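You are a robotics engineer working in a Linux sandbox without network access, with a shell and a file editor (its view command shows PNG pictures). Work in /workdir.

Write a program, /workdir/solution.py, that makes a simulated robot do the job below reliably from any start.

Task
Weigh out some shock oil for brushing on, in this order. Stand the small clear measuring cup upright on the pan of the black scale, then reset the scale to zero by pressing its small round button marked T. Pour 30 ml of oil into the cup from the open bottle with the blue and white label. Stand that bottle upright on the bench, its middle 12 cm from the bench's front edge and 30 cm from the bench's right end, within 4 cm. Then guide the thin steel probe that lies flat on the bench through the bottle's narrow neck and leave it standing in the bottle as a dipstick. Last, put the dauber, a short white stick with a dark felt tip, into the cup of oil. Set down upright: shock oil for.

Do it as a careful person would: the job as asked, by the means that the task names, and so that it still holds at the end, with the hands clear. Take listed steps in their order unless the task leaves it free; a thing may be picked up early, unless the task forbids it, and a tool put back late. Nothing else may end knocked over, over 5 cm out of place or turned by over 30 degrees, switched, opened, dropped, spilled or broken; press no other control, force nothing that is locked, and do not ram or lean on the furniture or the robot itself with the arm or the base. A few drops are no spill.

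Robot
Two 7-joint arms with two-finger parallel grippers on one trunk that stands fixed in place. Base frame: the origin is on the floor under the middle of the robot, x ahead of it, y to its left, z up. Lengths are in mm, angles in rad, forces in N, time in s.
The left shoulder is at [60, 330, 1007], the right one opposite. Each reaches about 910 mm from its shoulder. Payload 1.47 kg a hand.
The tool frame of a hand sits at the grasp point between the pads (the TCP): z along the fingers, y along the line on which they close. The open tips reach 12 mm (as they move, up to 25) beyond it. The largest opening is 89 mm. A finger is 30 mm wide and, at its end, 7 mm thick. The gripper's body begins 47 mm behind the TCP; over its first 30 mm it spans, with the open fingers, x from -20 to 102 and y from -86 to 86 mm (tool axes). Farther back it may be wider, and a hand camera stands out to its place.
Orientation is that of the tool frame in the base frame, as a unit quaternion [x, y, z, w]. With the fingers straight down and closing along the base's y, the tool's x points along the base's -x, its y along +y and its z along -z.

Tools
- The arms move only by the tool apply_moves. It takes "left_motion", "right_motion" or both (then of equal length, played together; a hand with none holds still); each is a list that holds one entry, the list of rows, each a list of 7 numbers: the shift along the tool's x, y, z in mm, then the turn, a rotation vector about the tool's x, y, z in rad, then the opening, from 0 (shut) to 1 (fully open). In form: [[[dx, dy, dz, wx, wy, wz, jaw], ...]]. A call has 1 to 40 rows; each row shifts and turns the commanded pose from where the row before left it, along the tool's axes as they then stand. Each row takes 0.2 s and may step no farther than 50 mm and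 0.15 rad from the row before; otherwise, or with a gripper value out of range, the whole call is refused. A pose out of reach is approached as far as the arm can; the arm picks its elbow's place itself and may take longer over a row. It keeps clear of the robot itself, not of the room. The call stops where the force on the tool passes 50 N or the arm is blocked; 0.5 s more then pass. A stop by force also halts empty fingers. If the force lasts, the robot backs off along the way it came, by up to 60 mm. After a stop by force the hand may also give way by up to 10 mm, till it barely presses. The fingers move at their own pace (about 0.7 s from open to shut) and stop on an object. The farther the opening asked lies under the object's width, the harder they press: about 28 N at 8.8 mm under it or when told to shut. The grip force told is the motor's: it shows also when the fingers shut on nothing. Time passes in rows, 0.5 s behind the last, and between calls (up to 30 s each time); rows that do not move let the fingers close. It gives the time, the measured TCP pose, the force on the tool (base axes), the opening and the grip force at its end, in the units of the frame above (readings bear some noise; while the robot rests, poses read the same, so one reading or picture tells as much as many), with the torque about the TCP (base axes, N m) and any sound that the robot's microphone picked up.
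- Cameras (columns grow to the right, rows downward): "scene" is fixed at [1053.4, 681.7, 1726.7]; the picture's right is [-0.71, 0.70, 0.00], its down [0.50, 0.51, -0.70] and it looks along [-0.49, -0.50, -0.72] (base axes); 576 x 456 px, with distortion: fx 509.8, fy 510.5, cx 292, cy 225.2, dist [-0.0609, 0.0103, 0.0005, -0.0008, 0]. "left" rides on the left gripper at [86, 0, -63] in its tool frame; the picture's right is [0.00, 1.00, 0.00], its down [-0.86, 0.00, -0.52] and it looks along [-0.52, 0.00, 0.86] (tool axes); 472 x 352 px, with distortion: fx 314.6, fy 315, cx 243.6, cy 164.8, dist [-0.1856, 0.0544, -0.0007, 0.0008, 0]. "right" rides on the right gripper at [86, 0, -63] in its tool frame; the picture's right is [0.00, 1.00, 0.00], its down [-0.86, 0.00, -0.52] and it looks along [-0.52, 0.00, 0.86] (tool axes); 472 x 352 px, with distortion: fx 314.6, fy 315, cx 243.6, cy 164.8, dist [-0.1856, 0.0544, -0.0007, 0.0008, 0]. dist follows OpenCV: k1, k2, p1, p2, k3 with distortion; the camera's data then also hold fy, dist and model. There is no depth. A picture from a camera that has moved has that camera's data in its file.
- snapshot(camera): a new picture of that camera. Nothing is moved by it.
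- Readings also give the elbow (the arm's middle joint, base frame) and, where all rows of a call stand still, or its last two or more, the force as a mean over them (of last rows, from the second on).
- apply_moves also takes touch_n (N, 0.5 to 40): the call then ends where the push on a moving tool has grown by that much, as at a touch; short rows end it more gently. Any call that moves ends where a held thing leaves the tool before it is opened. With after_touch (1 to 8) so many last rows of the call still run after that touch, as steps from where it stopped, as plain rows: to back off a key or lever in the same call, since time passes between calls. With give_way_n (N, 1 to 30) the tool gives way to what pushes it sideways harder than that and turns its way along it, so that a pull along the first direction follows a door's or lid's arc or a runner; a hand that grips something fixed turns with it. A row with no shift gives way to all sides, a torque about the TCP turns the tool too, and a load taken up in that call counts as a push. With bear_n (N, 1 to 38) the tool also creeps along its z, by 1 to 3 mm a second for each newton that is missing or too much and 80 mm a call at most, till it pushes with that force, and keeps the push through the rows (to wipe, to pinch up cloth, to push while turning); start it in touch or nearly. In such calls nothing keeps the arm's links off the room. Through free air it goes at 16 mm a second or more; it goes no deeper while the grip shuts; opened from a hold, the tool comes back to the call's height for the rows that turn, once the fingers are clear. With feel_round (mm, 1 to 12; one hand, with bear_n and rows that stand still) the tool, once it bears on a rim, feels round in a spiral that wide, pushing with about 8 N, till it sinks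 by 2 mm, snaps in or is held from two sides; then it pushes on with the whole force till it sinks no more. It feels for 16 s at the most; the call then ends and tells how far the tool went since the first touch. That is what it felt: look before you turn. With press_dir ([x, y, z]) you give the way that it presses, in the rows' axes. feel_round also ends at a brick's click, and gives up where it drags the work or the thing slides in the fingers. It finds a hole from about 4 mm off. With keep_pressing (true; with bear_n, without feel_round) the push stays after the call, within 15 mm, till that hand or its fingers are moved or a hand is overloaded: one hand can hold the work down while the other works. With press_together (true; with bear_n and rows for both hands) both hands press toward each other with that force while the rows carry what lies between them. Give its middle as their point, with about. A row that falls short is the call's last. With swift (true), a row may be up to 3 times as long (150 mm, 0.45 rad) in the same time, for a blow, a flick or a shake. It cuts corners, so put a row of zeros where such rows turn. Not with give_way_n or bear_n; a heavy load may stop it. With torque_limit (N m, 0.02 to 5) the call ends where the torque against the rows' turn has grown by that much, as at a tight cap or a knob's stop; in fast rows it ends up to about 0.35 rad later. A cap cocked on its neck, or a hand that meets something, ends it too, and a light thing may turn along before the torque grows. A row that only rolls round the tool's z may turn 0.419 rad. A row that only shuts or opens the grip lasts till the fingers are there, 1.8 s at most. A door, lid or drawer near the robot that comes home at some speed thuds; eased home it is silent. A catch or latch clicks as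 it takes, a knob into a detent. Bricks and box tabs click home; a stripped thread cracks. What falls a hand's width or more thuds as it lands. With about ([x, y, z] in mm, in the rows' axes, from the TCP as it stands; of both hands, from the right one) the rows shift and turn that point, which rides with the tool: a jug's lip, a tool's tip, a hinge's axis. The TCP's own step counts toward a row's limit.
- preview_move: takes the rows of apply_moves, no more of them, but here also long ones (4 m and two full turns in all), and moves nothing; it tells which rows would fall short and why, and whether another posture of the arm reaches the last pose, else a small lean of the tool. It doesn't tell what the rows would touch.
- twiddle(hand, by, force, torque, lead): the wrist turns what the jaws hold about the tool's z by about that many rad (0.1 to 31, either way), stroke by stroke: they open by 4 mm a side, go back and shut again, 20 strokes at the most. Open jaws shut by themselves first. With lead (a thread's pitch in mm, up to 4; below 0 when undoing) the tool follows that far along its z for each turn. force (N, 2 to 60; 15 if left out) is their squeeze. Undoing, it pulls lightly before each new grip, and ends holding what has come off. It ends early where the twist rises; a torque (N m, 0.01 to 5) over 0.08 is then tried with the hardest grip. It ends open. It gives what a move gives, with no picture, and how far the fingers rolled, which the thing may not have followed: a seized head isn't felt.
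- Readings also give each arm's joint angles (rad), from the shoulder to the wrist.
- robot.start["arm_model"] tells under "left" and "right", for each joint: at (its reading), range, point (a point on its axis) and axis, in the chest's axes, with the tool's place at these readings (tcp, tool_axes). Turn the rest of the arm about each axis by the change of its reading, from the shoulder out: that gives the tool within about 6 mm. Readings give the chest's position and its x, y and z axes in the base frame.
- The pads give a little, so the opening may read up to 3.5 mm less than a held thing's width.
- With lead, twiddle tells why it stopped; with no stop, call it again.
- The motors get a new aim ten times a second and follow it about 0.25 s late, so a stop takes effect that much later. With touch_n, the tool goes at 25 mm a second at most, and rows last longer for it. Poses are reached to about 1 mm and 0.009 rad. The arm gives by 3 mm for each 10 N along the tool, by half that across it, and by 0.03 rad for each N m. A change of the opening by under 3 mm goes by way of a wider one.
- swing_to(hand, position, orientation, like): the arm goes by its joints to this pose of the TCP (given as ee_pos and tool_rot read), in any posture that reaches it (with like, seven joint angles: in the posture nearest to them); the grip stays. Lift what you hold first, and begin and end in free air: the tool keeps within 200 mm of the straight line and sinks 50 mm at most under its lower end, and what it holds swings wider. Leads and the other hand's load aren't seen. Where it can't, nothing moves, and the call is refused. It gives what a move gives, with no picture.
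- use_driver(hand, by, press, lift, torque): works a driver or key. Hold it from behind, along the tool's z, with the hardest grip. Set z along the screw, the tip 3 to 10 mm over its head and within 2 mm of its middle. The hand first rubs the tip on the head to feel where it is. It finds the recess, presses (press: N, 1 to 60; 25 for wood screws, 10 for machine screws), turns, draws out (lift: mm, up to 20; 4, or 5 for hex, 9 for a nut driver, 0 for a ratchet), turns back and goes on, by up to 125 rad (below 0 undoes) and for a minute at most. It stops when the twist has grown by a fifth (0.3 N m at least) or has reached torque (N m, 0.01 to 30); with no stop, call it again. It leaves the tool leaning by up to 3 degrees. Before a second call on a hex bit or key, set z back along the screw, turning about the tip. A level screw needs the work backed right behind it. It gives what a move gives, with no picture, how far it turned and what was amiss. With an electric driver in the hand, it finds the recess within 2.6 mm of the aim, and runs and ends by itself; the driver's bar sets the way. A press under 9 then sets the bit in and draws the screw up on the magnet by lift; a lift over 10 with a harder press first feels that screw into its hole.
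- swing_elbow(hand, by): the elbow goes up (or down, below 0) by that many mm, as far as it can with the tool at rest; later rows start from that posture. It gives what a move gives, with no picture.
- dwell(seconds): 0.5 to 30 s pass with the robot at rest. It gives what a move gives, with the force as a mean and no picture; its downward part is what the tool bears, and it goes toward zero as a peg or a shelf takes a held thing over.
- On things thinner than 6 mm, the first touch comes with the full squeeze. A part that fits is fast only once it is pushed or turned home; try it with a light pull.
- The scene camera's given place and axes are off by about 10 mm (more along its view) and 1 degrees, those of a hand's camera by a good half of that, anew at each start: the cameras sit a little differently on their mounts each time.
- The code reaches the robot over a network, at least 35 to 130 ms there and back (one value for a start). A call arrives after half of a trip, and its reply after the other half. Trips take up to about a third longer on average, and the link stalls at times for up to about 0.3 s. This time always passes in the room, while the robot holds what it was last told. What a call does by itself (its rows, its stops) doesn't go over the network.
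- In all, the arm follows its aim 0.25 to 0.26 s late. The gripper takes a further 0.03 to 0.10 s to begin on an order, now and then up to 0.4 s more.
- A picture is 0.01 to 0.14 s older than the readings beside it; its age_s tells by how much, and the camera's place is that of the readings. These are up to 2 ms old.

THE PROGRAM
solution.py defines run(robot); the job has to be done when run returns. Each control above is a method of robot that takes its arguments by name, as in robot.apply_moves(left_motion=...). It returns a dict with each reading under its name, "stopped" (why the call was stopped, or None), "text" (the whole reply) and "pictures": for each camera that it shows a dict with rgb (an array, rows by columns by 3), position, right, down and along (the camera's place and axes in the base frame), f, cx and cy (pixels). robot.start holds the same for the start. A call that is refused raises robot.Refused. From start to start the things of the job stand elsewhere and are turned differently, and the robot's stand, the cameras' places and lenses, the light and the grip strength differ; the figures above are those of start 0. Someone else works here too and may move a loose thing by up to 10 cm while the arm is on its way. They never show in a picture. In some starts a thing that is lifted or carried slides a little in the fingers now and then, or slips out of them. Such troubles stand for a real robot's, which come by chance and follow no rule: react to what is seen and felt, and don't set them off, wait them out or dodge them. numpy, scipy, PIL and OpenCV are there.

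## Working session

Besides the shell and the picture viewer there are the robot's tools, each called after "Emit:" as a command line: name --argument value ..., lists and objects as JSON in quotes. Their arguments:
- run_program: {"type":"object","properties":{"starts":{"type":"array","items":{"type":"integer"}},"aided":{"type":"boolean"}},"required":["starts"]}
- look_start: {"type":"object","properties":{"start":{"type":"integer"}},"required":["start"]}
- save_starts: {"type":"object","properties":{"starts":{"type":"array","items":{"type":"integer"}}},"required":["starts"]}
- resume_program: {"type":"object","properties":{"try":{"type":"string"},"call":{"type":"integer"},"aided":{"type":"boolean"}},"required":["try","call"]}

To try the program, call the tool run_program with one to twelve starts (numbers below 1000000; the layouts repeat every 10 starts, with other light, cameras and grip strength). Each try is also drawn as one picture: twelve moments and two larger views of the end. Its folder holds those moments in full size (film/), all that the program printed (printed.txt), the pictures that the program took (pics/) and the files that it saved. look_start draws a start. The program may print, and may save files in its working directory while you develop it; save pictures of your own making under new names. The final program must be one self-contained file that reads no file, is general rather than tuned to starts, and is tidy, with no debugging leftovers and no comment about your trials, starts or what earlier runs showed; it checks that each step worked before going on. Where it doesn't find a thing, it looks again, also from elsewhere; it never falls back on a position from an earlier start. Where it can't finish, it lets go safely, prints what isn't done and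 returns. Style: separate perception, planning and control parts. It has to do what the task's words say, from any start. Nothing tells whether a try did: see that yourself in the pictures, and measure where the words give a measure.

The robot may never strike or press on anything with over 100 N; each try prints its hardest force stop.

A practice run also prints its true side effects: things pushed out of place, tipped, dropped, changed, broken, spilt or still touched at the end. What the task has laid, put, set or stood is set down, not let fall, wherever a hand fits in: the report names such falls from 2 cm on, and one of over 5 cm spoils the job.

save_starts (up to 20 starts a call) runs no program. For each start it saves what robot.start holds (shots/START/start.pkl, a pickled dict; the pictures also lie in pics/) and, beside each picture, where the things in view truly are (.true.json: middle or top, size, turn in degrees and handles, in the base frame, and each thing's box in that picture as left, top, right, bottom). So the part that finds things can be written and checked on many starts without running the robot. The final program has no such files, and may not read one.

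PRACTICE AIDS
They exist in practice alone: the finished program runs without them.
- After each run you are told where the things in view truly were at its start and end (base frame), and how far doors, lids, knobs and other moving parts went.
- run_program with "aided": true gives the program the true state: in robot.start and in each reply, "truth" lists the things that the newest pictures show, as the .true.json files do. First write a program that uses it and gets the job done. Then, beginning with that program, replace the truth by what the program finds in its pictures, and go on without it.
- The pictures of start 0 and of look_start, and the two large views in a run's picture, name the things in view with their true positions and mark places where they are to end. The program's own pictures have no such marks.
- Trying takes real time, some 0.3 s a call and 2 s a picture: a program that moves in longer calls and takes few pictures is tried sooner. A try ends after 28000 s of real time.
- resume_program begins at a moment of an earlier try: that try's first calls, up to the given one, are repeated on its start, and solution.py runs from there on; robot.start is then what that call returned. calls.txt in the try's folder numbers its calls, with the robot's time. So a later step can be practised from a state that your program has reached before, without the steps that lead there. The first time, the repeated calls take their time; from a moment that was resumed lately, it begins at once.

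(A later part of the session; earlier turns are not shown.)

```bash
cd /workdir/dev; cat src/25_things.py
```

```text
# ======================================================================================
# Perception: cup, bottle, dauber and probe
# ======================================================================================

@dataclass(frozen=True)
class Part:
    """A length of a thing whose outline shows in pictures."""
    low: float
    high: float
    step: tuple            # typical change of yellowness and of log brightness into it; 0 where there is no rule
    tones: tuple           # its least and greatest yellowness and log brightness, less those of the wood
    kind: str = "solid"    # of a "sleeve" only the near side shows; an upright "clear" part shows both ends whole
    sides: int = 5         # points on each side of the outline
    rounds: int = 16       # points on each end
    depth: float = np.inf  # how far inwards its colour reaches

    def contrast(self, inside, outside):
        """From -1 to 1: how well the change across the outline suits this part."""
        best = np.max([(inside - outside)[..., i] / step for i, step in enumerate(self.step) if step], axis=0)
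        return best / (1 + np.abs(best))

    def has_tones(self, tones, wood):
        least, greatest = np.transpose(self.tones) + wood
        return np.all((tones[..., :2] > least) & (tones[..., :2] < greatest), axis=-1)


BLUE, WHITE, GREY = ((-2, -0.45), (-1.5, 0)), ((-0.55, -0.1), (-0.7, 0.5)), ((-0.43, -0.15), (-0.92, -0.25))
PARTS = {
    CUP: (Part(0, 50, (-0.08, 0.2), ((-0.38, -0.04), (-0.7, 0.1)), "clear", sides=7, rounds=24),),
    BOTTLE: (Part(82, 85, (-0.3, 0), BLUE, sides=0, rounds=24, depth=1.4),
             Part(11, 24, (-0.3, 0), BLUE, "sleeve", sides=2), Part(27, 56, (-0.1, 0.3), WHITE, rounds=0)),
    DAUBER: (Part(0, 12.5, (0, -0.3), ((-0.35, 0.1), (-1.7, -0.4)), sides=2),
             Part(20, 70, (-0.1, 0.3), WHITE, sides=8, rounds=8)),
    PROBE: (Part(0, 76, (-0.12, -0.2), ((-0.5, 0), (-1.5, 0.3)), sides=14, rounds=8, depth=1.2),
            Part(84, 148, (-0.12, -0.2), ((-0.55, 0), (-1.5, 0.5)), sides=12, rounds=12, depth=3)),
}
ON_PAN = {thing: replace(thing, name=f"{thing.name} on the pan") for thing in (CUP, DAUBER)}
PARTS[ON_PAN[CUP]] = (replace(PARTS[CUP][0], tones=GREY),)
PARTS[ON_PAN[DAUBER]] = (replace(PARTS[DAUBER][0], step=(0, 0.2), tones=GREY), PARTS[DAUBER][1])
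FAINTEST = {CUP: 0.25, BOTTLE: 0.25, DAUBER: 0.2, PROBE: 0.27}  # least likeness of a thing that is there
DOUBTFUL = {CUP: 0.31, BOTTLE: 0.16, DAUBER: 0.3, PROBE: 0.29}  # certainty that other things do not reach
# What a thing stands in at the end, at which height that confines it, its play there, and its greatest lean.
SEATS = {PROBE: (BOTTLE, 96, 4.5, 0.25), DAUBER: (CUP, 0, 7.5, 0.3)}


def outline(thing, part, eyes, upright):
    """For each eye, in the thing's frame: points, outward directions there, and which are on the outline."""
    eyes = eyes[:, None]
    low_radius, high_radius = thing.radius([part.low, part.high])
    slope = (high_radius - low_radius) / (part.high - part.low)
    aside, towards = np.hypot(eyes[..., 0], eyes[..., 1]), np.arctan2(eyes[..., 1], eyes[..., 0])
    cosine = (low_radius + slope * (eyes[..., 2] - part.low)) / aside
    grazing = np.arccos(np.clip(cosine, -1, 1))

    def on_wall(angles, heights):
        radial = np.stack([np.cos(angles), np.sin(angles), np.zeros_like(angles)], -1)
        heights = np.reshape(heights, (-1, 1))
        return radial * (low_radius + slope * (heights - part.low)) + heights * UP, radial

    heights = part.low + (np.arange(part.sides) + 0.5) / max(part.sides, 1) * (part.high - part.low)
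    points, radial = on_wall(towards + grazing * np.repeat([-1, 1], part.sides), np.tile(heights, 2))
    pieces = [(points, radial, np.broadcast_to(np.abs(cosine) < 1, points.shape[:2]))]
    angles = np.linspace(-np.pi, np.pi, part.rounds, endpoint=False)
    near = np.abs(angles) < grazing
    for height, way in ((part.low, -1), (part.high, 1)) if part.rounds else ():
        points, radial = on_wall(towards + angles, height)
        outward = unit(np.cross(np.cross(UP, radial), eyes - points))
        outward *= np.sign(np.sum(outward * (way * UP if part.kind == "sleeve" else radial), -1, keepdims=True))
        edge = near != (way * (eyes[..., 2] - height) > 0)
        pieces.append((points, outward, {"solid": edge, "sleeve": near, "clear": edge | upright}[part.kind]))
    return [np.concatenate(each, axis=1) for each in zip(*pieces)]


def match(thing, poses, views, slack, strict):
    """The summed contrast along each part's outline, and the number of its points seen, for each pose.

    The outline may be off by `slack`. With `strict`, a point counts only if it has the part's own tones.
    """
    totals, counts = np.zeros((2, len(poses), len(PARTS[thing])))
    for view in views:
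        near = np.flatnonzero(view.covers(poses[:, :3, 3] + thing.height / 2 * poses[:, :3, 2], thing.height))
        for some in np.array_split(near, len(near) // 2000 + 1) if len(near) else ():
            axes, feet = poses[some, :3, :3].transpose(0, 2, 1), poses[some, None, :3, 3]
            eyes = np.sum(axes * (view.eye - feet), -1)
            for i, part in enumerate(PARTS[thing]):
                points, outward, shown = outline(thing, part, eyes, is_upright(poses[0]))
                points, outward = points @ axes + feet, outward @ axes
                depths = view.depth(points)
                step = np.maximum(slack, 1.2 * depths / view.focal[0])[..., None]
                inside = view.sample(view.tones, points - np.minimum(step, part.depth) * outward)
                outside = view.sample(view.tones, points + step * outward)
                shown = shown & (depths > 15) & (np.minimum(inside[..., 2], outside[..., 2]) > depths)
                contrast = part.contrast(inside, outside)
                if strict:
                    contrast = np.where(part.has_tones(inside, view.wood), contrast, -0.1)
                totals[some, i] += np.sum(contrast * shown, axis=1)
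                counts[some, i] += shown.sum(axis=1)
    return totals, counts


def likeness(thing, poses, views, slack=0.0, strict=False):
    """From -1 to 1 for each pose; the few points of a hardly seen outline count for little."""
    totals, counts = match(thing, poses, views, slack, strict)
    return totals.sum(axis=1) / (counts.sum(axis=1) + 12)


def certainty(thing, pose, views):
    """How well the least convincing part of the thing shows at `pose`, in its own tones."""
    totals, counts = match(thing, pose[None], views, 2.0, True)
    return np.min(totals / (counts + 5)) if counts.sum() >= 28 else 0.0


def refine(thing, views, to_poses, values, steps, strain=lambda trials: 0):
    """Search ever finer grids round `values`, which `to_poses` turns into poses. Returns the rating and the values."""
    offsets = np.array(list(itertools.product((0, -1, 1, -2, 2), repeat=len(values)))) * steps
    for share in (1, 0.5, 0.25):
        trials = values + share * offsets
        ratings = likeness(thing, to_poses(trials), views, 1.5 * share) - strain(trials)
        values = trials[np.argmax(ratings)]
    return ratings.max(), values


def peaks(ratings, places, count, apart=12):
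    """The best few of the places, whose first two values are a position, that lie apart from each other."""
    ratings = ratings.copy()
    for _ in range(count):
        best = places[np.argmax(ratings)]
        ratings[np.linalg.norm(places[:, :2] - best[:2], axis=1) < apart] = -np.inf
        yield best


def stack_poses(positions, x_axes, z_axes):
    poses = np.tile(np.eye(4), (len(positions), 1, 1))
    poses[:, :3, 0], poses[:, :3, 1], poses[:, :3, 2], poses[:, :3, 3] = (
        x_axes, np.cross(z_axes, x_axes), z_axes, positions)
    return poses


def standing(room, places):
    """Upright poses at the places (x, y)."""
    return stack_poses(room.grounded(np.pad(places, ((0, 0), (0, 1)))), heading(0), UP)


def lying(room, thing, places):
    """Lying poses, x downwards, at the places: x and y of the middle, and the bearing from the foot to the top."""
    level = np.c_[np.cos(places[:, 2]), np.sin(places[:, 2]), np.zeros(len(places))]
    slope = (thing.lying[1] - thing.lying[0]) / thing.height
    axes, middles = unit(level + slope * UP), room.grounded(places) + np.mean(thing.lying) * UP
    return stack_poses(middles - thing.height / 2 * axes, unit(slope * level - UP), axes)


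def is_upright(pose):
    return pose[2, 2] > 0.9


def grid_round(centre, reach, step):
    span = np.arange(-reach, reach + 1e-6, step)
    return np.array(list(itertools.product(span, span))) + centre[:2]


def standing_candidates(thing, views, room, places):
    to_poses = functools.partial(standing, room)
    starts = peaks(likeness(thing, to_poses(places), views, 3.0, strict=True), places, 6)
    return [to_poses(refine(thing, views, to_poses, place, 1.5)[1][None])[0] for place in starts]


def lying_candidates(thing, views, room, places):
    starts = peaks(likeness(thing, lying(room, thing, places), views, 3.0, strict=True), places, 4, 20)
    return [track_lying(thing, views, room, place)[1] for place in starts]


def lying_places(thing, views, room):
    """Places where the thing's shape from above, turned some way, fits a map of what differs from the wood."""
    grid = room.work_area(2) + np.mean(thing.lying) * UP
    shown = np.array([view.shows(grid) for view in views])
    odd = [np.clip(((view.wood - view.sample(view.tones, grid)[..., :2]) / [0.15, 0.6]).max(axis=-1), 0, 1)
           for view in views]
    odd = np.float32(np.sum(odd * shown, axis=0) / np.maximum(shown.sum(axis=0), 1))
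    span = 2.0 * np.arange(-(thing.height // 4 + 8), thing.height // 4 + 9)
    patch = level_grid(make_pose(np.zeros(3), room.scale[:3, :3]), span, span)
    yaws = np.arange(0, 2 * np.pi, 7 / thing.height)
    scores = []
    for yaw in yaws:
        along, across = patch @ heading(yaw), patch @ heading(yaw + np.pi / 2)
        beyond = np.maximum(np.abs(across) - thing.radius(along + thing.height / 2), np.abs(along) - thing.height / 2)
        inside, round_it = np.clip(0.5 - beyond / 2, 0, 1), (beyond > 3) & (beyond < 10)
        shape = np.float32(inside / inside.sum() - 2 * round_it / round_it.sum())
        scores.append(cv2.filter2D(odd, -1, shape, borderType=cv2.BORDER_REPLICATE))
    scores, spots = np.reshape(scores, (len(yaws), -1)).T, grid.reshape(-1, 3)[:, :2]
    best = peaks(scores.max(axis=1), np.c_[spots, range(len(spots))], 30, 15)
    return np.array([[*spot, yaw] for x, y, index in best for spot in grid_round([x, y], 6, 3)
                     for yaw in yaws[np.argsort(-scores[int(index)])[:24]]])


def track_lying(thing, views, room, place):
    to_poses, steps = functools.partial(lying, room, thing), np.array([1.5, 1.5, 3 / thing.height])
    trials = np.array([[*spot, place[2] + spin * steps[2]]
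                       for spot in grid_round(place, 15, 3) for spin in range(-6, 7, 2)])
    best = trials[np.argmax(likeness(thing, to_poses(trials), views, 3.0))]
    rating, place = refine(thing, views, to_poses, best, steps)
    return rating, to_poses(place[None])[0]


def track_standing(thing, views, room, place):
    to_poses, places = functools.partial(standing, room), grid_round(place, 18, 3)
    starts = peaks(likeness(thing, to_poses(places), views, 3.0), places, 3)
    rating, place = max((refine(thing, views, to_poses, each, 1.5) for each in starts), key=rating_of)
    return rating, to_poses(place[None])[0]


def track_thing(thing, views, room, pose):
    """The thing's pose near `pose`, or None if it does not show there."""
    middle = carry(pose, thing.height / 2 * UP)
    looks = ON_PAN.get(thing, thing) if room.on_scale(middle) else thing
    if is_upright(pose):
        rating, pose = track_standing(looks, views, room, middle)
    else:
        rating, pose = track_lying(looks, views, room, np.append(middle[:2], bearing(pose[:3, 2])))
    return pose if rating > FAINTEST[thing] else None


def surest(thing, views, poses, least):
    """The most convincing of the poses, or None if its certainty is below `least`."""
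    best = max(poses, key=lambda pose: certainty(thing, pose, views) + likeness(thing, pose[None], views)[0])
    return best if certainty(thing, best, views) > least else None


def find_on_bench(thing, views, room, leniency):
    poses = lying_candidates(thing, views, room, lying_places(thing, views, room))
    if thing is not PROBE:
        poses += standing_candidates(thing, views, room, room.work_area(4).reshape(-1, 3)[:, :2])
    return surest(thing, views, poses, leniency * DOUBTFUL[thing])


def find_on_pan(thing, views, room):
    spots, thing = grid_round(carry(room.scale, PAN), 80, 4), ON_PAN[thing]
    places = np.array([[*spot, yaw] for spot in spots for yaw in np.arange(0, 2 * np.pi, 0.2)])
    poses = lying_candidates(thing, views, room, places) + standing_candidates(thing, views, room, spots)
    return surest(thing, views, poses, 0.2)


def find_seated(thing, views, things):
    """The pose of the probe if it stands out of the bottle, or of the dauber if it stands in the cup; else None."""
    holder, height, play, lean = SEATS[thing]
    if holder not in things:
        return None
    offsets, leans = grid_round(np.zeros(2), play, 1.5), grid_round(np.zeros(2), lean, 0.05)
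    axes = np.tile(unit(np.c_[leans, np.ones(len(leans))]), (len(offsets), 1))
    feet = np.repeat(np.c_[offsets, np.full(len(offsets), height + 2)], len(leans), axis=0) - height * axes
    poses = stack_poses(things[holder][:3, 3] + feet, unit(np.cross([0, 1, 0], axes)), axes)
    totals, counts = match(thing, poses, views, 1.5, strict=False)
    ratings = totals[:, -1] / (counts[:, -1] + 5)
    return poses[np.argmax(ratings)] if ratings.max() > 0.33 else None


def find_thing(thing, views, room, found, weighed, leniency):
    """The thing's pose anywhere, or None. `found` holds other things' poses; `weighed` tells if the scale bears it."""
    beside = views
    for other, pose in found.items():
        beside = [view.behind(other.balls(pose)) for view in beside]
    pose = None if thing is CUP and weighed else find_on_bench(thing, beside, room, leniency)
    if pose is None and (thing is PROBE or thing is DAUBER and weighed):
        pose = find_seated(thing, views, found)
    return find_on_pan(thing, beside, room) if pose is None and weighed else pose


def track_held(thing, views, tool, held):
    """The pose in the tool frame, near `held`, of a thing that may have slid or turned between the pads, or None."""
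    pivot = carry(held, np.dot(15 * UP - held[:3, 3], held[:3, 2]) * UP)

    def to_poses(trials):  # a trial holds shifts along the thing, across it and towards a pad, and a turn
        turns = Rotation.from_rotvec(np.outer(trials[:, 3], [0, 1, 0])).as_matrix()
        feet = pivot + trials[:, [1, 2, 0]] @ held[:3, :3].T + turns @ (held[:3, 3] - pivot)
        return tool @ stack_poses(feet, turns @ held[:3, 0], turns @ held[:3, 2])

    def strain(trials):
        return np.abs(trials) @ [0.0005, 0, 0.004, 0.25] + 0.001 * trials[:, 1] ** 2

    steps = np.array([1.5, 1.5, 1.0, 1.5 / thing.height])
    spins = np.linspace(-0.36, 0.36, 2 * (thing.height // 10) + 1)
    trials = np.array(list(itertools.product(np.arange(-48, 13, 3), np.arange(-9, 10, 3), [0], spins)))
    starts = peaks(likeness(thing, to_poses(trials), views, 2.5) - strain(trials), trials, 2)
    rating, values = max((refine(thing, views, to_poses, each, steps, strain) for each in [np.zeros(4), *starts]),
                         key=rating_of)
    if rating < 0.18:
        return None
    if rating < likeness(thing, (tool @ held)[None], views, 1.0)[0] + 0.02:
        return held
    return np.linalg.inv(tool) @ to_poses(values[None])[0]
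```

```bash
cd /workdir/dev; cat src/30_plan.py
```

```text
# ======================================================================================
# Planning: the arms and the room
# ======================================================================================

class Chain:
    """Kinematics of one arm, from the model that the robot hands out."""

    EASE = np.array([0, 0, 0.4, 0, 0.15, 0, 0.01])  # pull of each joint towards zero
    MARGIN = np.array([0.4] * 6 + [0.14])           # liked distance from each joint's ends

    def __init__(self, model, chest):
        self.points = carry(chest, model["point"])
        self.axes = unit(np.array(model["axis"]) @ chest[:3, :3].T)
        self.at = np.array(model["at"])
        self.low, self.high = np.array(model["range"]).T
        self.tool = chest @ make_pose(model["tcp"], np.array(model["tool_axes"]).T)
        self.shoulder = self.points[0]

    def forward(self, joints):
        """The tool's pose, and a point on and the direction of each joint's axis."""
        rotation, shift = np.eye(3), np.zeros(3)
        points, axes = np.empty((7, 3)), np.empty((7, 3))
        for i, change in enumerate(joints - self.at):
            points[i], axes[i] = rotation @ self.points[i] + shift, rotation @ self.axes[i]
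            rotation = rotation @ turn(self.axes[i] * change)
            shift = points[i] - rotation @ self.points[i]
        return make_pose(shift, rotation) @ self.tool, points, axes

    def solve(self, pose, joints, rounds=10, easing=0):
        """Joint angles for `pose` by the least motion from `joints`, as the arm finds them, or None."""
        for i in range(rounds + easing):
            tool, points, axes = self.forward(joints)
            error = np.r_[(pose[:3, 3] - tool[:3, 3]) / 300, cv2.Rodrigues(pose[:3, :3] @ tool[:3, :3].T)[0].ravel()]
            size = np.linalg.norm(error)
            if size < 3e-3 and i >= easing:
                return joints
            jacobian = np.vstack([np.cross(axes, tool[:3, 3] - points).T / 300, axes.T])
            inverse = jacobian.T @ np.linalg.inv(jacobian @ jacobian.T + (1e-4 + 0.05 * size) * np.eye(6))
            step = inverse @ error
            if i < easing:
                step += self.easing_step(joints, np.linalg.svd(jacobian)[2][-1])
            joints = np.clip(joints + step / max(1.0, 2 * np.abs(step).max()), self.low, self.high)
        return None

    def easing_step(self, joints, free):
        """A step along `free`, which leaves the tool in place, to less twist and away from the joints' ends."""
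        excess = joints - np.clip(joints, self.low + self.MARGIN, self.high - self.MARGIN)
        pull, stiffness = self.EASE * joints + 20 * excess, self.EASE + 20 * (excess != 0)
        return free * np.clip(-0.6 * (free @ pull) / (free ** 2 @ stiffness + 0.05), -0.25, 0.25)

    def easy_postures(self, pose):
        """Joint angles for `pose` with the elbow up and the wrist little twisted: none, one, or one each way round."""
        seed = np.array([0, 0.2, 0, 1.8, 0, 0, 0])
        seed[0] = bearing(pose[:3, 3] - 150 * pose[:3, 2] - self.shoulder) * np.sign(self.axes[0][2])
        for joint, angles in ((5, np.linspace(-1.2, 1.6, 5)), (6, np.linspace(-2.8, 2.8, 7))):
            tries = [np.where(np.arange(7) == joint, angle, seed) for angle in angles]
            column = 2 if joint == 5 else 0
            seed = max(tries, key=lambda joints: self.forward(joints)[0][:3, column] @ pose[:3, column])
        seeds = [seed] + [seed * [1, 1, 1, 1, 1, 1, -1]] * int(abs(seed[6]) > 2.7)
        postures = [self.solve(pose, seed, easing=16) for seed in seeds]
        return [joints for joints in postures if joints is not None]

    def slack(self, joints):
        """1 if the arm is well away from its joints' ends and from full stretch, down to 0 if it is there."""
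        ends = np.minimum(joints - self.low, self.high - joints) / self.MARGIN
        return min(1.0, ends.min(), (joints[3] - 0.5) / 0.5)

    @staticmethod
    def is_folded(joints):
        """True if the wrist bends the hand's camera nearer to the forearm than a swing allows."""
        return -joints[5] * np.cos(joints[6]) > 0.9

    def balls(self, joints):
        """Forearm and wrist as balls (x, y, z, radius) in the base frame."""
        _, points, axes = self.forward(joints)
        forearm = np.linspace(points[3], points[5], 6)
        wrist = points[5] + np.outer([-55, 0, 55], axes[5])
        return np.vstack([np.c_[forearm, np.full(6, 60)], np.c_[wrist, np.full(3, 50)]])


def box_distance(local, half):
    beyond = np.abs(local) - half
    return np.linalg.norm(np.maximum(beyond, 0), axis=1) + np.minimum(beyond.max(axis=1), 0)


class Room:
    """What is known of the bench and the things on it."""

    def __init__(self):
        self.scale = None  # frame in the middle of the scale's display
        self.bench = None  # frame at the front right corner of the bench top: x inwards, y to the left
        self.things = {}  # Thing -> pose, for the things that no hand holds
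        self.clutter = BOTTLE.height  # height kept free everywhere; lowered once the things are found

    @property
    def top(self):
        return self.scale[2, 3] - SCALE_HEIGHT

    def work_area(self, step):
        """A grid on the part of the bench top where the things may be."""
        return level_grid(self.scale, np.arange(-50.0, 306, step), np.arange(-490.0, 680, step)) - SCALE_HEIGHT * UP

    def by_scale(self, points):
        return (points - self.scale[:3, 3]) @ self.scale[:3, :3]

    def on_scale(self, points):
        return np.all(np.abs(self.by_scale(points) - SCALE_MIDDLE)[..., :2] < SCALE_HALF[:2], axis=-1)

    def grounded(self, points):
        """The points, put down on the scale or on the bench."""
        return points * [1, 1, 0] + (self.top + SCALE_HEIGHT * self.on_scale(points))[..., None] * UP

    def distance(self, points, skip, clutter):
        """Distance of each point from the nearest obstacle."""
        local = self.by_scale(points)
        above = points[:, 2] - self.top - clutter
        if self.bench is not None:
            in_front = (self.bench[:3, 3] - points) @ self.bench[:3, 0] - 10
            above = np.where(in_front > 0, np.hypot(in_front, np.maximum(above, 0)), above)
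        spans = [above, box_distance(local - SCALE_MIDDLE, SCALE_HALF),
                 box_distance(local - [1000 + CROWDED_FROM, 0, 0], [1000, 2000, 140])]
        spans += [thing.distance(pose, points) for thing, pose in self.things.items() if thing not in skip]
        return np.min(spans, axis=0)


class Cloud:
    """An obstacle made of balls."""

    def __init__(self, balls):
        self.radii, self.tree = np.append(balls[:, 3], 0), cKDTree(balls[:, :3])

    def distance(self, points):
        spans, nearest = self.tree.query(points, k=4, distance_upper_bound=200)
        return (spans - self.radii[nearest]).min(axis=1)


@dataclass
class Load:
    thing: Thing
    grip: "Grip"
    pose: np.ndarray    # of the thing in the tool frame
    origin: np.ndarray  # the pose that it was taken from

    def tool_pose(self, pose):
        """Where the tool must be for the thing to be at `pose`."""
        return pose @ np.linalg.inv(self.pose)

    def stays_upright(self):
        return self.thing in (CUP, BOTTLE) and is_upright(self.origin)

    def spills(self, tool):
        return self.thing is BOTTLE and (tool @ self.pose)[2, 2] < -0.06

    def slide(self):
        """How far the thing has slid from where the pads took it."""
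        return np.linalg.norm(carry(self.pose, self.grip.height * UP) - self.grip.pad)


@dataclass
class Way:
    """Straight moves through `corners`, as simulated."""
    corners: list
    first_joints: np.ndarray
    joints: np.ndarray
    clearance: float
    slack: float
    pour: "Pour" = None  # if the way is that of a pour

    @property
    def merit(self):
        return min(self.clearance, 20) / 20 + self.slack


@dataclass(frozen=True)
class Mover:
    """Checks the moves of one arm while the other one rests."""
    chain: Chain
    room: Room
    other: Cloud
    gap: float
    load: Load
    clutter: float
    skip: tuple = ()  # things that the hand may come close to
    into: tuple = ()  # things that only the load may come close to

    def but(self, **changes):
        return replace(self, **changes)

    def balls(self, pose, joints):
        """Hand, arm and load as balls in the base frame."""
        hand = hand_balls(round(self.gap))
        balls = [np.c_[carry(pose, hand[:, :3]), hand[:, 3]]]
        if joints is not None:
            balls.append(self.chain.balls(joints))
        if self.load is not None:
            balls.append(np.pad(carry(pose @ self.load.pose, self.load.thing.skin()), ((0, 0), (0, 1))))
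        return np.vstack(balls)

    def clearance(self, pose, joints):
        """Least distance from the room and, less a margin, from the other arm; there is none where oil would spill."""
        if self.load and self.load.spills(pose) and CUP not in self.into:
            return -100.0
        balls = self.balls(pose, joints)
        own = len(balls) - (len(self.load.thing.skin()) if self.load else 0)
        sparse = np.vstack([balls[::7], balls[balls[:, 3] > 20]])
        spans = [self.room.distance(balls[:own, :3], self.skip, self.clutter) - balls[:own, 3],
                 self.other.distance(sparse[:, :3]) - sparse[:, 3] - 20]
        if self.load:
            spans.append(self.room.distance(balls[own:, :3], self.skip + self.into, self.clutter))
        return np.concatenate(spans).min()

    def follow(self, joints, start, corners, least=-np.inf):
        """The way through `corners`, or None if the arm cannot keep to it with `least` clearance."""
        first_joints, clearance, slack = joints, np.inf, np.inf
        for before, goal in zip([start] + corners, corners):
            for pose in steps_between(before, goal, 20, 0.09):
                previous, joints = joints, self.chain.solve(pose, joints)
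                if joints is None or np.abs(joints - previous).max() > 0.4:
                    return None
                clearance = min(clearance, self.clearance(pose, joints))
                slack = min(slack, self.chain.slack(joints))
                if clearance < least:
                    return None
        return Way(corners, first_joints, joints, clearance, slack)

    def easy_ways(self, corners, least):
        """The clear ways through `corners` that begin at the first one in an easy posture."""
        if self.clearance(corners[0], None) < least:
            return []
        ways = [self.follow(joints, corners[0], corners, least) for joints in self.chain.easy_postures(corners[0])]
        return [way for way in ways if way and way.slack > 0.25]

    def route(self, joints, start, goal):
        """The lowest clear way to `goal`, or None."""
        wanted = min(22, self.clearance(start, joints) - 1.5, max(self.clearance(goal, None) - 1.5, 3))
        ends = np.array([start[2, 3], goal[2, 3]])
        lifts = [(0, 0)] + [ends.max() + rise - ends for rise in (0, 30, 60, 100, 150)] + [(80, 0), (0, 80)]
        for lift in lifts:
            corners = [shifted(pose, rise * UP) for pose, rise in zip((start, goal), lift) if rise > 1] + [goal]
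            way = self.follow(joints, start, corners, wanted)
            if way and way.slack > min(0.2, self.chain.slack(joints) - 0.05):
                return way
        return None

    def swept(self, joints, corners):
        """Balls that fill the space which arm, hand and load take at `corners`."""
        balls = []
        for pose in corners:
            posture = self.chain.solve(pose, joints, rounds=30)
            joints = joints if posture is None else posture
            balls.append(self.balls(pose, joints))
        return np.vstack(balls)

    def can_swing(self, joints, goal_joints):
        """True if the move by the joints stays clear of everything and within what the robot allows."""
        between = np.linspace(joints, goal_joints, 16)
        poses = [self.chain.forward(angles)[0] for angles in between]
        path = np.array(poses)[:, :3, 3]
        bulge = cKDTree(np.linspace(path[0], path[-1], 50)).query(path)[0].max()
        sag = path[[0, -1], 2].min() - path[:, 2].min()
        return (bulge < 180 and sag < 40 and not any(map(Chain.is_folded, between))
                and all(clearance > 45 for clearance in map(self.clearance, poses, between)))

    def glide(self, rise, descent):
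        """The tool's way in a swing between the ends of two ways, as straight moves, or None."""
        count = int(np.abs(descent.joints - rise.joints).max() / 0.15) + 2
        corners = [self.chain.forward(joints)[0] for joints in np.linspace(rise.joints, descent.joints, count)[1:-1]]
        return self.follow(rise.joints, rise.corners[-1], corners + descent.corners, least=30)

    def ways_out(self, joints, pose):
        """Straight ways from `pose` to places in free air where a swing can begin or end, the shortest first."""
        home = -heading(bearing(pose[:3, 3] - self.chain.shoulder))
        least = min(20, self.clearance(pose, joints) - 1.5)
        changes = itertools.product((200, 270), (0, 110), (0, 0.4, -0.4, 0.8))
        for height, back, dip in sorted(changes, key=lambda change: np.abs(change) @ [1, 0.8, 150]):
            out = shifted(pose, max(20, self.room.top + height - pose[2, 3]) * UP + back * home)
            way = self.follow(joints, pose, [out @ make_pose(np.zeros(3), turn([0, -dip, 0]))], least)
            if way and way.slack > min(0.2, self.chain.slack(joints) - 0.05) and not Chain.is_folded(way.joints):
                yield way

    def sees(self, eye, targets):
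        """True if neither the other arm nor a thing is between `eye` and the targets."""
        lines = np.linspace(eye[None], targets + 30 * unit(eye - targets), 30).reshape(-1, 3)
        spans = [thing.distance(pose, lines) for thing, pose in self.room.things.items() if thing not in self.skip]
        return np.min(spans + [self.other.distance(lines) - 4]) > 2
```

```bash
cd /workdir/dev; cat src/32_steps.py src/40_control.py
```

```text
# ======================================================================================
# Planning: travel, looks, grasps, set-downs and the pour
# ======================================================================================

@dataclass
class Swing:
    """A move by the joints."""
    pose: np.ndarray
    joints: np.ndarray


def plan_travel(mover, joints, start, way, may_swing=True):
    """Ways and swings that bring the arm to the beginning of `way`, able to go along it, or None."""
    goal = way.corners[0]

    def leads_on(approach):
        onward = approach and mover.follow(approach.joints, approach.corners[-1], way.corners)
        return onward and onward.slack > 0.2

    def detours(*counts):
        for count in counts:
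            yield from itertools.product(itertools.islice(mover.ways_out(joints, start), count),
                                         itertools.islice(mover.ways_out(way.first_joints, goal), count))

    direct = mover.route(joints, start, goal)
    straight = [direct] if leads_on(direct) else None
    if mover.load and mover.load.stays_upright() or straight and np.abs(direct.joints - way.first_joints).max() < 0.45:
        return straight
    for rise, descent in detours(1, 4, 16) if may_swing else ():
        if mover.can_swing(rise.joints, descent.joints):
            return [rise, Swing(descent.corners[0], descent.joints), replace(way, corners=[goal])]
    for rise, descent in () if straight else detours(3):
        if leads_on(glide := mover.glide(rise, descent)):
            return [rise, glide, replace(way, corners=[goal])]
    return straight


@dataclass(frozen=True)
class Look:
    """A wish for a picture. Angles are degrees; the yaw counts from the arm's own direction."""
    yaw: float
    pitch: float
    distance: float
    roll: float = 0.0
    spot: tuple = (0.0, -0.15)  # where the target is to show: tangents to the right and down


def plan_looks(mover, camera, target, wish, spread):
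    """Places from which `camera` sees the points `target + spread`, the nearest to `wish` first."""
    outward = bearing(target - mover.chain.shoulder)
    changes = itertools.product((0, -15, 15, -30, 30, -50, 50), (0, 12, -10, 25), (0, 35, 70, 120))
    for yaw, pitch, farther in sorted(changes, key=lambda change: np.abs(change) @ [1, 1.1, 0.45]):
        axes = tool_axes(outward + np.radians(wish.yaw + yaw), *np.radians([wish.pitch + pitch, wish.roll]))
        sight = carry(camera, (wish.distance + farther) * unit([*wish.spot, 1]))
        pose = make_pose(target - axes @ sight, axes)
        if mover.sees(carry(pose, camera[:3, 3]), target + spread):
            yield from mover.easy_ways([pose], least=22)


@dataclass(frozen=True)
class Grip:
    """How a thing is taken."""
    height: float       # on the thing's axis
    pad: tuple          # the point of the tool frame that is put there
    pitches: tuple      # degrees by which the fingers point towards the thing's foot, the best first
    gap: float          # for the approach
    opening: float      # asked for while holding
    width: float        # that the fingers read while holding
    release: float      # opening that sets the thing free
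    short: float = 0.0  # the hand stops this much too high and feels for the bench from there
    lean: float = 0.0   # the thing is set down leaning away from the hand, which keeps the wrist high


STANDING_GRIPS = {
    CUP: Grip(47, (0, 0, 0), (65, 75, 55, 85), 76, 42, 47.5, 70),
    BOTTLE: Grip(46, (0, 0, 0), (27, 35, 45), 80, 20, 34.7, 70),
    DAUBER: Grip(60, (-7, 0, 18.5), (68, 58, 78, 48), 50, 0, 10.5, 30),
}
LYING_GRIPS = {
    CUP: Grip(40, (0, 0, 12), (35, 45), 76, 41, 46, 70),
    BOTTLE: Grip(50, (0, 0, 15), (27, 35), 66, 20, 34.7, 66),
    DAUBER: Grip(60, (-9, 0, 19), (0,), 36, 0, 10.5, 30, short=5, lean=0.24),
    PROBE: Grip(122, (0, 0, 22), (0,), 34, 0, 6.7, 30, short=5),
}
TURNING_GRIPS = {thing: replace(grip, pitches=(0, -25, 25, -45), short=2.2 * grip.short)
                 for thing, grip in LYING_GRIPS.items()}  # these serve only to turn a lying thing round
LIFT = 45.0  # how far a thing is raised before it is carried off


def grip_for(thing, pose):
    return (STANDING_GRIPS if is_upright(pose) else LYING_GRIPS)[thing]


def best_first(rated):
    return [choice for _, choice in sorted(rated, key=rating_of)]


def approach_start(grasp, room):
    """Where the hand waits, above all things, before it goes down to `grasp`."""
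    dip = min(np.pi / 2, np.arcsin(-np.clip(grasp[2, 2], -1, 1)) + np.radians(25))
    rise = room.top + BOTTLE.height + 50 - grasp[2, 3]
    return shifted(grasp, max(rise, 50) * (UP - heading(bearing(grasp[:3, 2])) / np.tan(dip)))


def grasp_pose(thing, pose, yaw, degrees):
    """For a standing thing `yaw` is that of the hand; for a lying one it tells how far askew the hand is."""
    axes = tool_axes(0, np.radians(degrees))
    axes = turn(yaw * UP) @ (axes if is_upright(pose) else pose[:3, :3] @ axes)
    grip = grip_for(thing, pose)
    return make_pose(carry(pose, grip.height * UP) - axes @ grip.pad, axes)


def plan_grasps(mover, thing, grip, plan_onward):
    """Clear ways down to grasps, the best first, from which the arm can go on as `plan_onward` wants."""
    pose = mover.room.things[thing]
    reaching = mover.but(gap=grip.gap, clutter=0, skip=(thing,))
    if is_upright(pose):
        outward = bearing(pose[:3, 3] - mover.chain.shoulder)
        yaws = [(outward + aside, 0.15 * aside ** 2) for aside in np.radians(np.arange(-105, 106, 15))]
    else:
        yaws = [(askew, 2 * abs(askew)) for askew in np.radians([0, -4, 4, -8, 8])]
    rated = []
    for rank, pitch in enumerate(grip.pitches):
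        held = centred(np.linalg.inv(grasp_pose(thing, pose, yaws[0][0], pitch)) @ pose)
        loaded = mover.but(gap=grip.width, load=Load(thing, grip, held, pose), skip=(thing,))
        onward = plan_onward(loaded)[:6]
        for yaw, against in yaws if onward else ():
            grasp = shifted(grasp_pose(thing, pose, yaw, pitch), grip.short * UP)
            start = approach_start(grasp, mover.room)
            ways = reaching.easy_ways([start, grasp], least=4)
            if not ways and not is_upright(pose):
                ways = reaching.easy_ways([part_way(start, grasp, 0.55), grasp], least=4)
            for way in ways:
                cost = 0.12 * rank + against + 0.2 * abs(way.joints[2]) - way.merit - onward[0].slack
                rated.append((cost, (way, loaded, onward)))
    for way, loaded, onward in best_first(rated):
        lifted = shifted(way.corners[-1], LIFT * UP)
        lift = loaded.follow(way.joints, way.corners[-1], [lifted])
        if lift and any(plan_travel(loaded, lift.joints, lifted, each) for each in onward):
            yield way


def centred(pose):
    """A thing's pose in the tool frame once the pads have closed on it: its axis lies midway between them."""
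    axis = unit(pose[:3, 2] * [1, 0, 1])
    return make_pose(pose[:3, 3] * [1, 0, 1], np.column_stack([np.cross([0, -1, 0], axis), [0, -1, 0], axis]))


def upright(load, foot, yaw):
    """Tool pose that holds the load upright on `foot`, with the hand turned to `yaw`."""
    pose = load.tool_pose(np.eye(4))
    pose = make_pose(np.zeros(3), turn(-load.grip.lean * pose[:3, 1])) @ pose
    return make_pose(foot, turn((yaw - tool_yaw(pose)) * UP)) @ pose


def plan_set_downs(mover, foot, hover, into=()):
    """Clear ways on which the load goes down by `hover` to `foot` and the hand withdraws, the best first."""
    outward = bearing(foot - mover.chain.shoulder)
    level_hand = abs(mover.load.pose[2, 2]) < 0.25
    favoured = -1.3 * np.sign(mover.chain.shoulder[1]) if level_hand else 0  # a level hand comes from the side
    below = mover.but(load=None, gap=mover.load.grip.release, clutter=0, skip=mover.skip + into)
    rated = []
    for aside in np.radians(np.arange(-90, 91, 15)):
        goal = upright(mover.load, foot, outward + aside)
        for way in below.easy_ways([shifted(goal, hover * UP), goal, withdrawn(goal, mover.room)], least=4):
            rated.append((0.3 * (aside - favoured) ** 2 - way.merit, way))
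    return best_first(rated)


def plan_lay_downs(mover):
    """Clear ways down to where the load can lie well apart, with its top rather towards the arm, the best first."""
    room, load = mover.room, mover.load
    others = np.array([pose[:3, 3] for thing, pose in room.things.items() if thing is not load.thing])
    rated = []
    for aside, spin in itertools.product((190, 260, 330, 400), np.radians([0, -40, 40, -80, 80])):
        spot = carry(room.scale, [35, np.sign(mover.chain.shoulder[1]) * aside, 0])
        place = [*spot[:2], bearing(mover.chain.shoulder - spot) + spin]
        goal = load.tool_pose(lying(room, load.thing, np.array([place]))[0])
        space = min(np.linalg.norm(others - spot, axis=1).min(), 160)
        for way in mover.but(clutter=-20).easy_ways([shifted(goal, LIFT * UP), goal], least=4):
            rated.append((0.3 * spin ** 2 - space / 50 - way.slack, way))
    return best_first(rated)


def withdrawn(pose, room):
    """Where the open hand goes when it has let go at `pose`."""
    return shifted(pose, -60 * pose[:3, 2]) if pose[2, 2] > -0.2 else approach_start(pose, room)


def plan_presses(mover, button):
    """Clear ways on which the shut fingers come straight down to just above `button`, the best first."""
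    outward = bearing(button - mover.chain.shoulder)
    rated = []
    for aside in np.radians(np.arange(-60, 61, 15)):
        close = make_pose(button + (finger_reach(0) + 5) * UP, tool_axes(outward + aside, np.pi / 2))
        for way in mover.but(gap=0, clutter=0).easy_ways([shifted(close, 70 * UP), close], least=4):
            rated.append((0.15 * aside ** 2 - way.merit, way))
    return best_first(rated)


@dataclass(frozen=True)
class Pour:
    """The bottle tilts towards `azimuth`, from an upright pose with the hand turned to `yaw`."""
    azimuth: float
    yaw: float

    STEEPEST = 104.0  # degrees of tilt

    def pose(self, load, cup, degrees):
        """Tool pose that holds the bottle's lip over the cup."""
        tilt, forward = np.radians(degrees), heading(self.azimuth)
        above = np.interp(degrees, (0, 20, 40, 55, 70, 85, 100), (92, 80, 62, 40, 22, 15, 11))
        short = np.interp(degrees, (0, 20, 40, 55, 70, 100), (58, 42, 26, 14, 9, 6))
        lip = cup[:3, 3] + (CUP.height + above) * UP - short * forward
        standing = upright(load, -BOTTLE.height * UP - BOTTLE.radius(BOTTLE.height) * forward, self.yaw)
        return make_pose(lip, turn(tilt * np.cross(UP, forward))) @ standing

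    def sweep(self, load, cup, first=0.0, last=STEEPEST, step=8.0):
        count = int(np.ceil(abs(last - first) / step)) + 1
        return [self.pose(load, cup, degrees) for degrees in np.linspace(first, last, count)]


def plan_pours(mover):
    """Clear ways through a whole pour, the best first."""
    cup = mover.room.things[CUP]
    outward = bearing(cup[:3, 3] - mover.chain.shoulder)
    inward = -np.sign(mover.chain.shoulder[1])
    rated = []
    for aside, across in itertools.product(np.radians([-20, -5, 10, 25, 40, 55]), np.radians([30, 45, 60, 75])):
        pour = Pour(outward + inward * (aside + across), outward + inward * aside)
        for way in mover.but(into=(CUP,), clutter=10).easy_ways(pour.sweep(mover.load, cup), least=10):
            rated.append((0.2 * (aside - 0.5) ** 2 + 0.4 * (across - 0.9) ** 2 - way.merit, replace(way, pour=pour)))
    return best_first(rated)


# ======================================================================================
# Control: one arm
# ======================================================================================

class Arm:
    """One arm: its readings, its commanded pose and its moves."""

    def __init__(self, robot, side, readings):
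        self.robot, self.side, self.readings = robot, side, readings
        chest = make_pose(readings["chest position"], np.array(readings["chest axes"]).T)
        self.chain = Chain(readings["arm_model"][side], chest)
        self.camera = np.linalg.inv(self.pose) @ View(readings["pictures"][side]).pose  # in the tool frame
        self.mount = np.zeros(6)
        self.aim = self.pose
        self.opening = FULL_GAP
        self.load = None

    @property
    def pose(self):
        rotation = Rotation.from_quat(self.readings[self.side + "_tool_rot"]).as_matrix()
        return make_pose(self.readings[self.side + "_ee_pos"], rotation)

    @property
    def joints(self):
        return np.array(self.readings[self.side + "_joint angles"])

    @property
    def gap(self):
        return self.readings[self.side + "_finger_gap"]

    def balls(self):
        hand = hand_balls(round(self.gap))
        return np.vstack([np.c_[carry(self.pose, hand[:, :3]), hand[:, 3]], self.chain.balls(self.joints)])

    def is_at(self, pose, distance=6.0, angle=0.04):
        return (np.linalg.norm(self.pose[:3, 3] - pose[:3, 3]) < distance
                and np.linalg.norm(turn_between(self.pose, pose)) < angle)

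    def play(self, poses, **options):
        """One row for each pose. Returns why the arm stopped early, or None."""
        for first in range(0, len(poses), 40):
            some = poses[first:first + 40]
            rows = [[*(start[:3, :3].T @ (goal - start)[:3, 3]).tolist(), *turn_between(start, goal).tolist(),
                     self.opening / FULL_GAP] for start, goal in zip([self.aim] + some, some)]
            reply = self.robot.apply_moves(**{self.side + "_motion": [rows]}, **options)
            self.aim = some[-1]
            self.readings.update(reply)
            if reply["stopped"] or not self.is_at(self.aim):
                self.aim = self.pose
                return reply["stopped"] or "it fell short"
        return None

    def move(self, *goals, step=45.0, angle=0.14, **options):
        """Straight moves through `goals`, with a gentle start and end."""
        poses, start = [], self.aim
        for goal in goals:
            poses += steps_between(start, goal, step, angle)
            start = goal
        first, before_last = poses[0], ([self.aim] + poses)[-2]
        poses[-1:] = [part_way(before_last, poses[-1], 0.7), poses[-1], poses[-1]]
        if len(poses) > 3:
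            poses.insert(0, part_way(self.aim, first, 0.3))
        self.pass_through(poses, **options)

    def pass_through(self, poses, **options):
        stop = self.play(poses, **options)
        if stop:
            raise Trouble(f"the {self.side} arm stopped: {stop}")

    def rise(self, height):
        if height > 1:
            self.move(shifted(self.aim, height * UP), step=15)

    def take(self, leg):
        """Follow a planned way or swing; False if a swing does not come off."""
        if isinstance(leg, Swing):
            return self.swing(leg.pose, leg.joints)
        self.move(*leg.corners, **({"step": 32, "angle": 0.1} if self.load else {}))
        return True

    def trim(self, goal, tolerance=0.8):
        """Take out what the arm's friction left of the way to `goal`."""
        for _ in range(2):
            error = goal[:3, 3] - self.pose[:3, 3]
            if not tolerance < np.linalg.norm(error) < 6:
                break
            self.play([shifted(self.aim, 0.7 * error)])

    def touch(self, direction, distance, force=2.5, step=1.0):
        """Creep along `direction`; True if something was met within `distance`."""
        goal = shifted(self.aim, distance * direction)
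        return self.play(steps_between(self.aim, goal, step, 1), touch_n=force) is not None

    def swing(self, pose, joints):
        """Move by the joints; False if the robot declines, or takes another posture."""
        try:
            reply = self.robot.swing_to(hand=self.side, position=pose[:3, 3].tolist(), like=joints.tolist(),
                                        orientation=Rotation.from_matrix(pose[:3, :3]).as_quat().tolist())
        except self.robot.Refused:
            return False
        self.readings.update(reply)
        self.aim = pose if self.is_at(pose) else self.pose
        if reply["stopped"]:
            raise Trouble(f"the {self.side} arm stopped: {reply['stopped']}")
        return self.is_at(pose) and np.abs(self.joints - joints).max() < 0.6

    def set_opening(self, opening):
        self.opening = float(opening)
        self.play([self.aim])

    def check_grip(self):
        if abs(self.gap - self.load.grip.width) > 2 + 0.06 * self.load.grip.width:
            raise Trouble(f"the {self.load.thing.name} is not held well")

    def wait(self, seconds):
        self.readings.update(self.robot.dwell(seconds=seconds))
```

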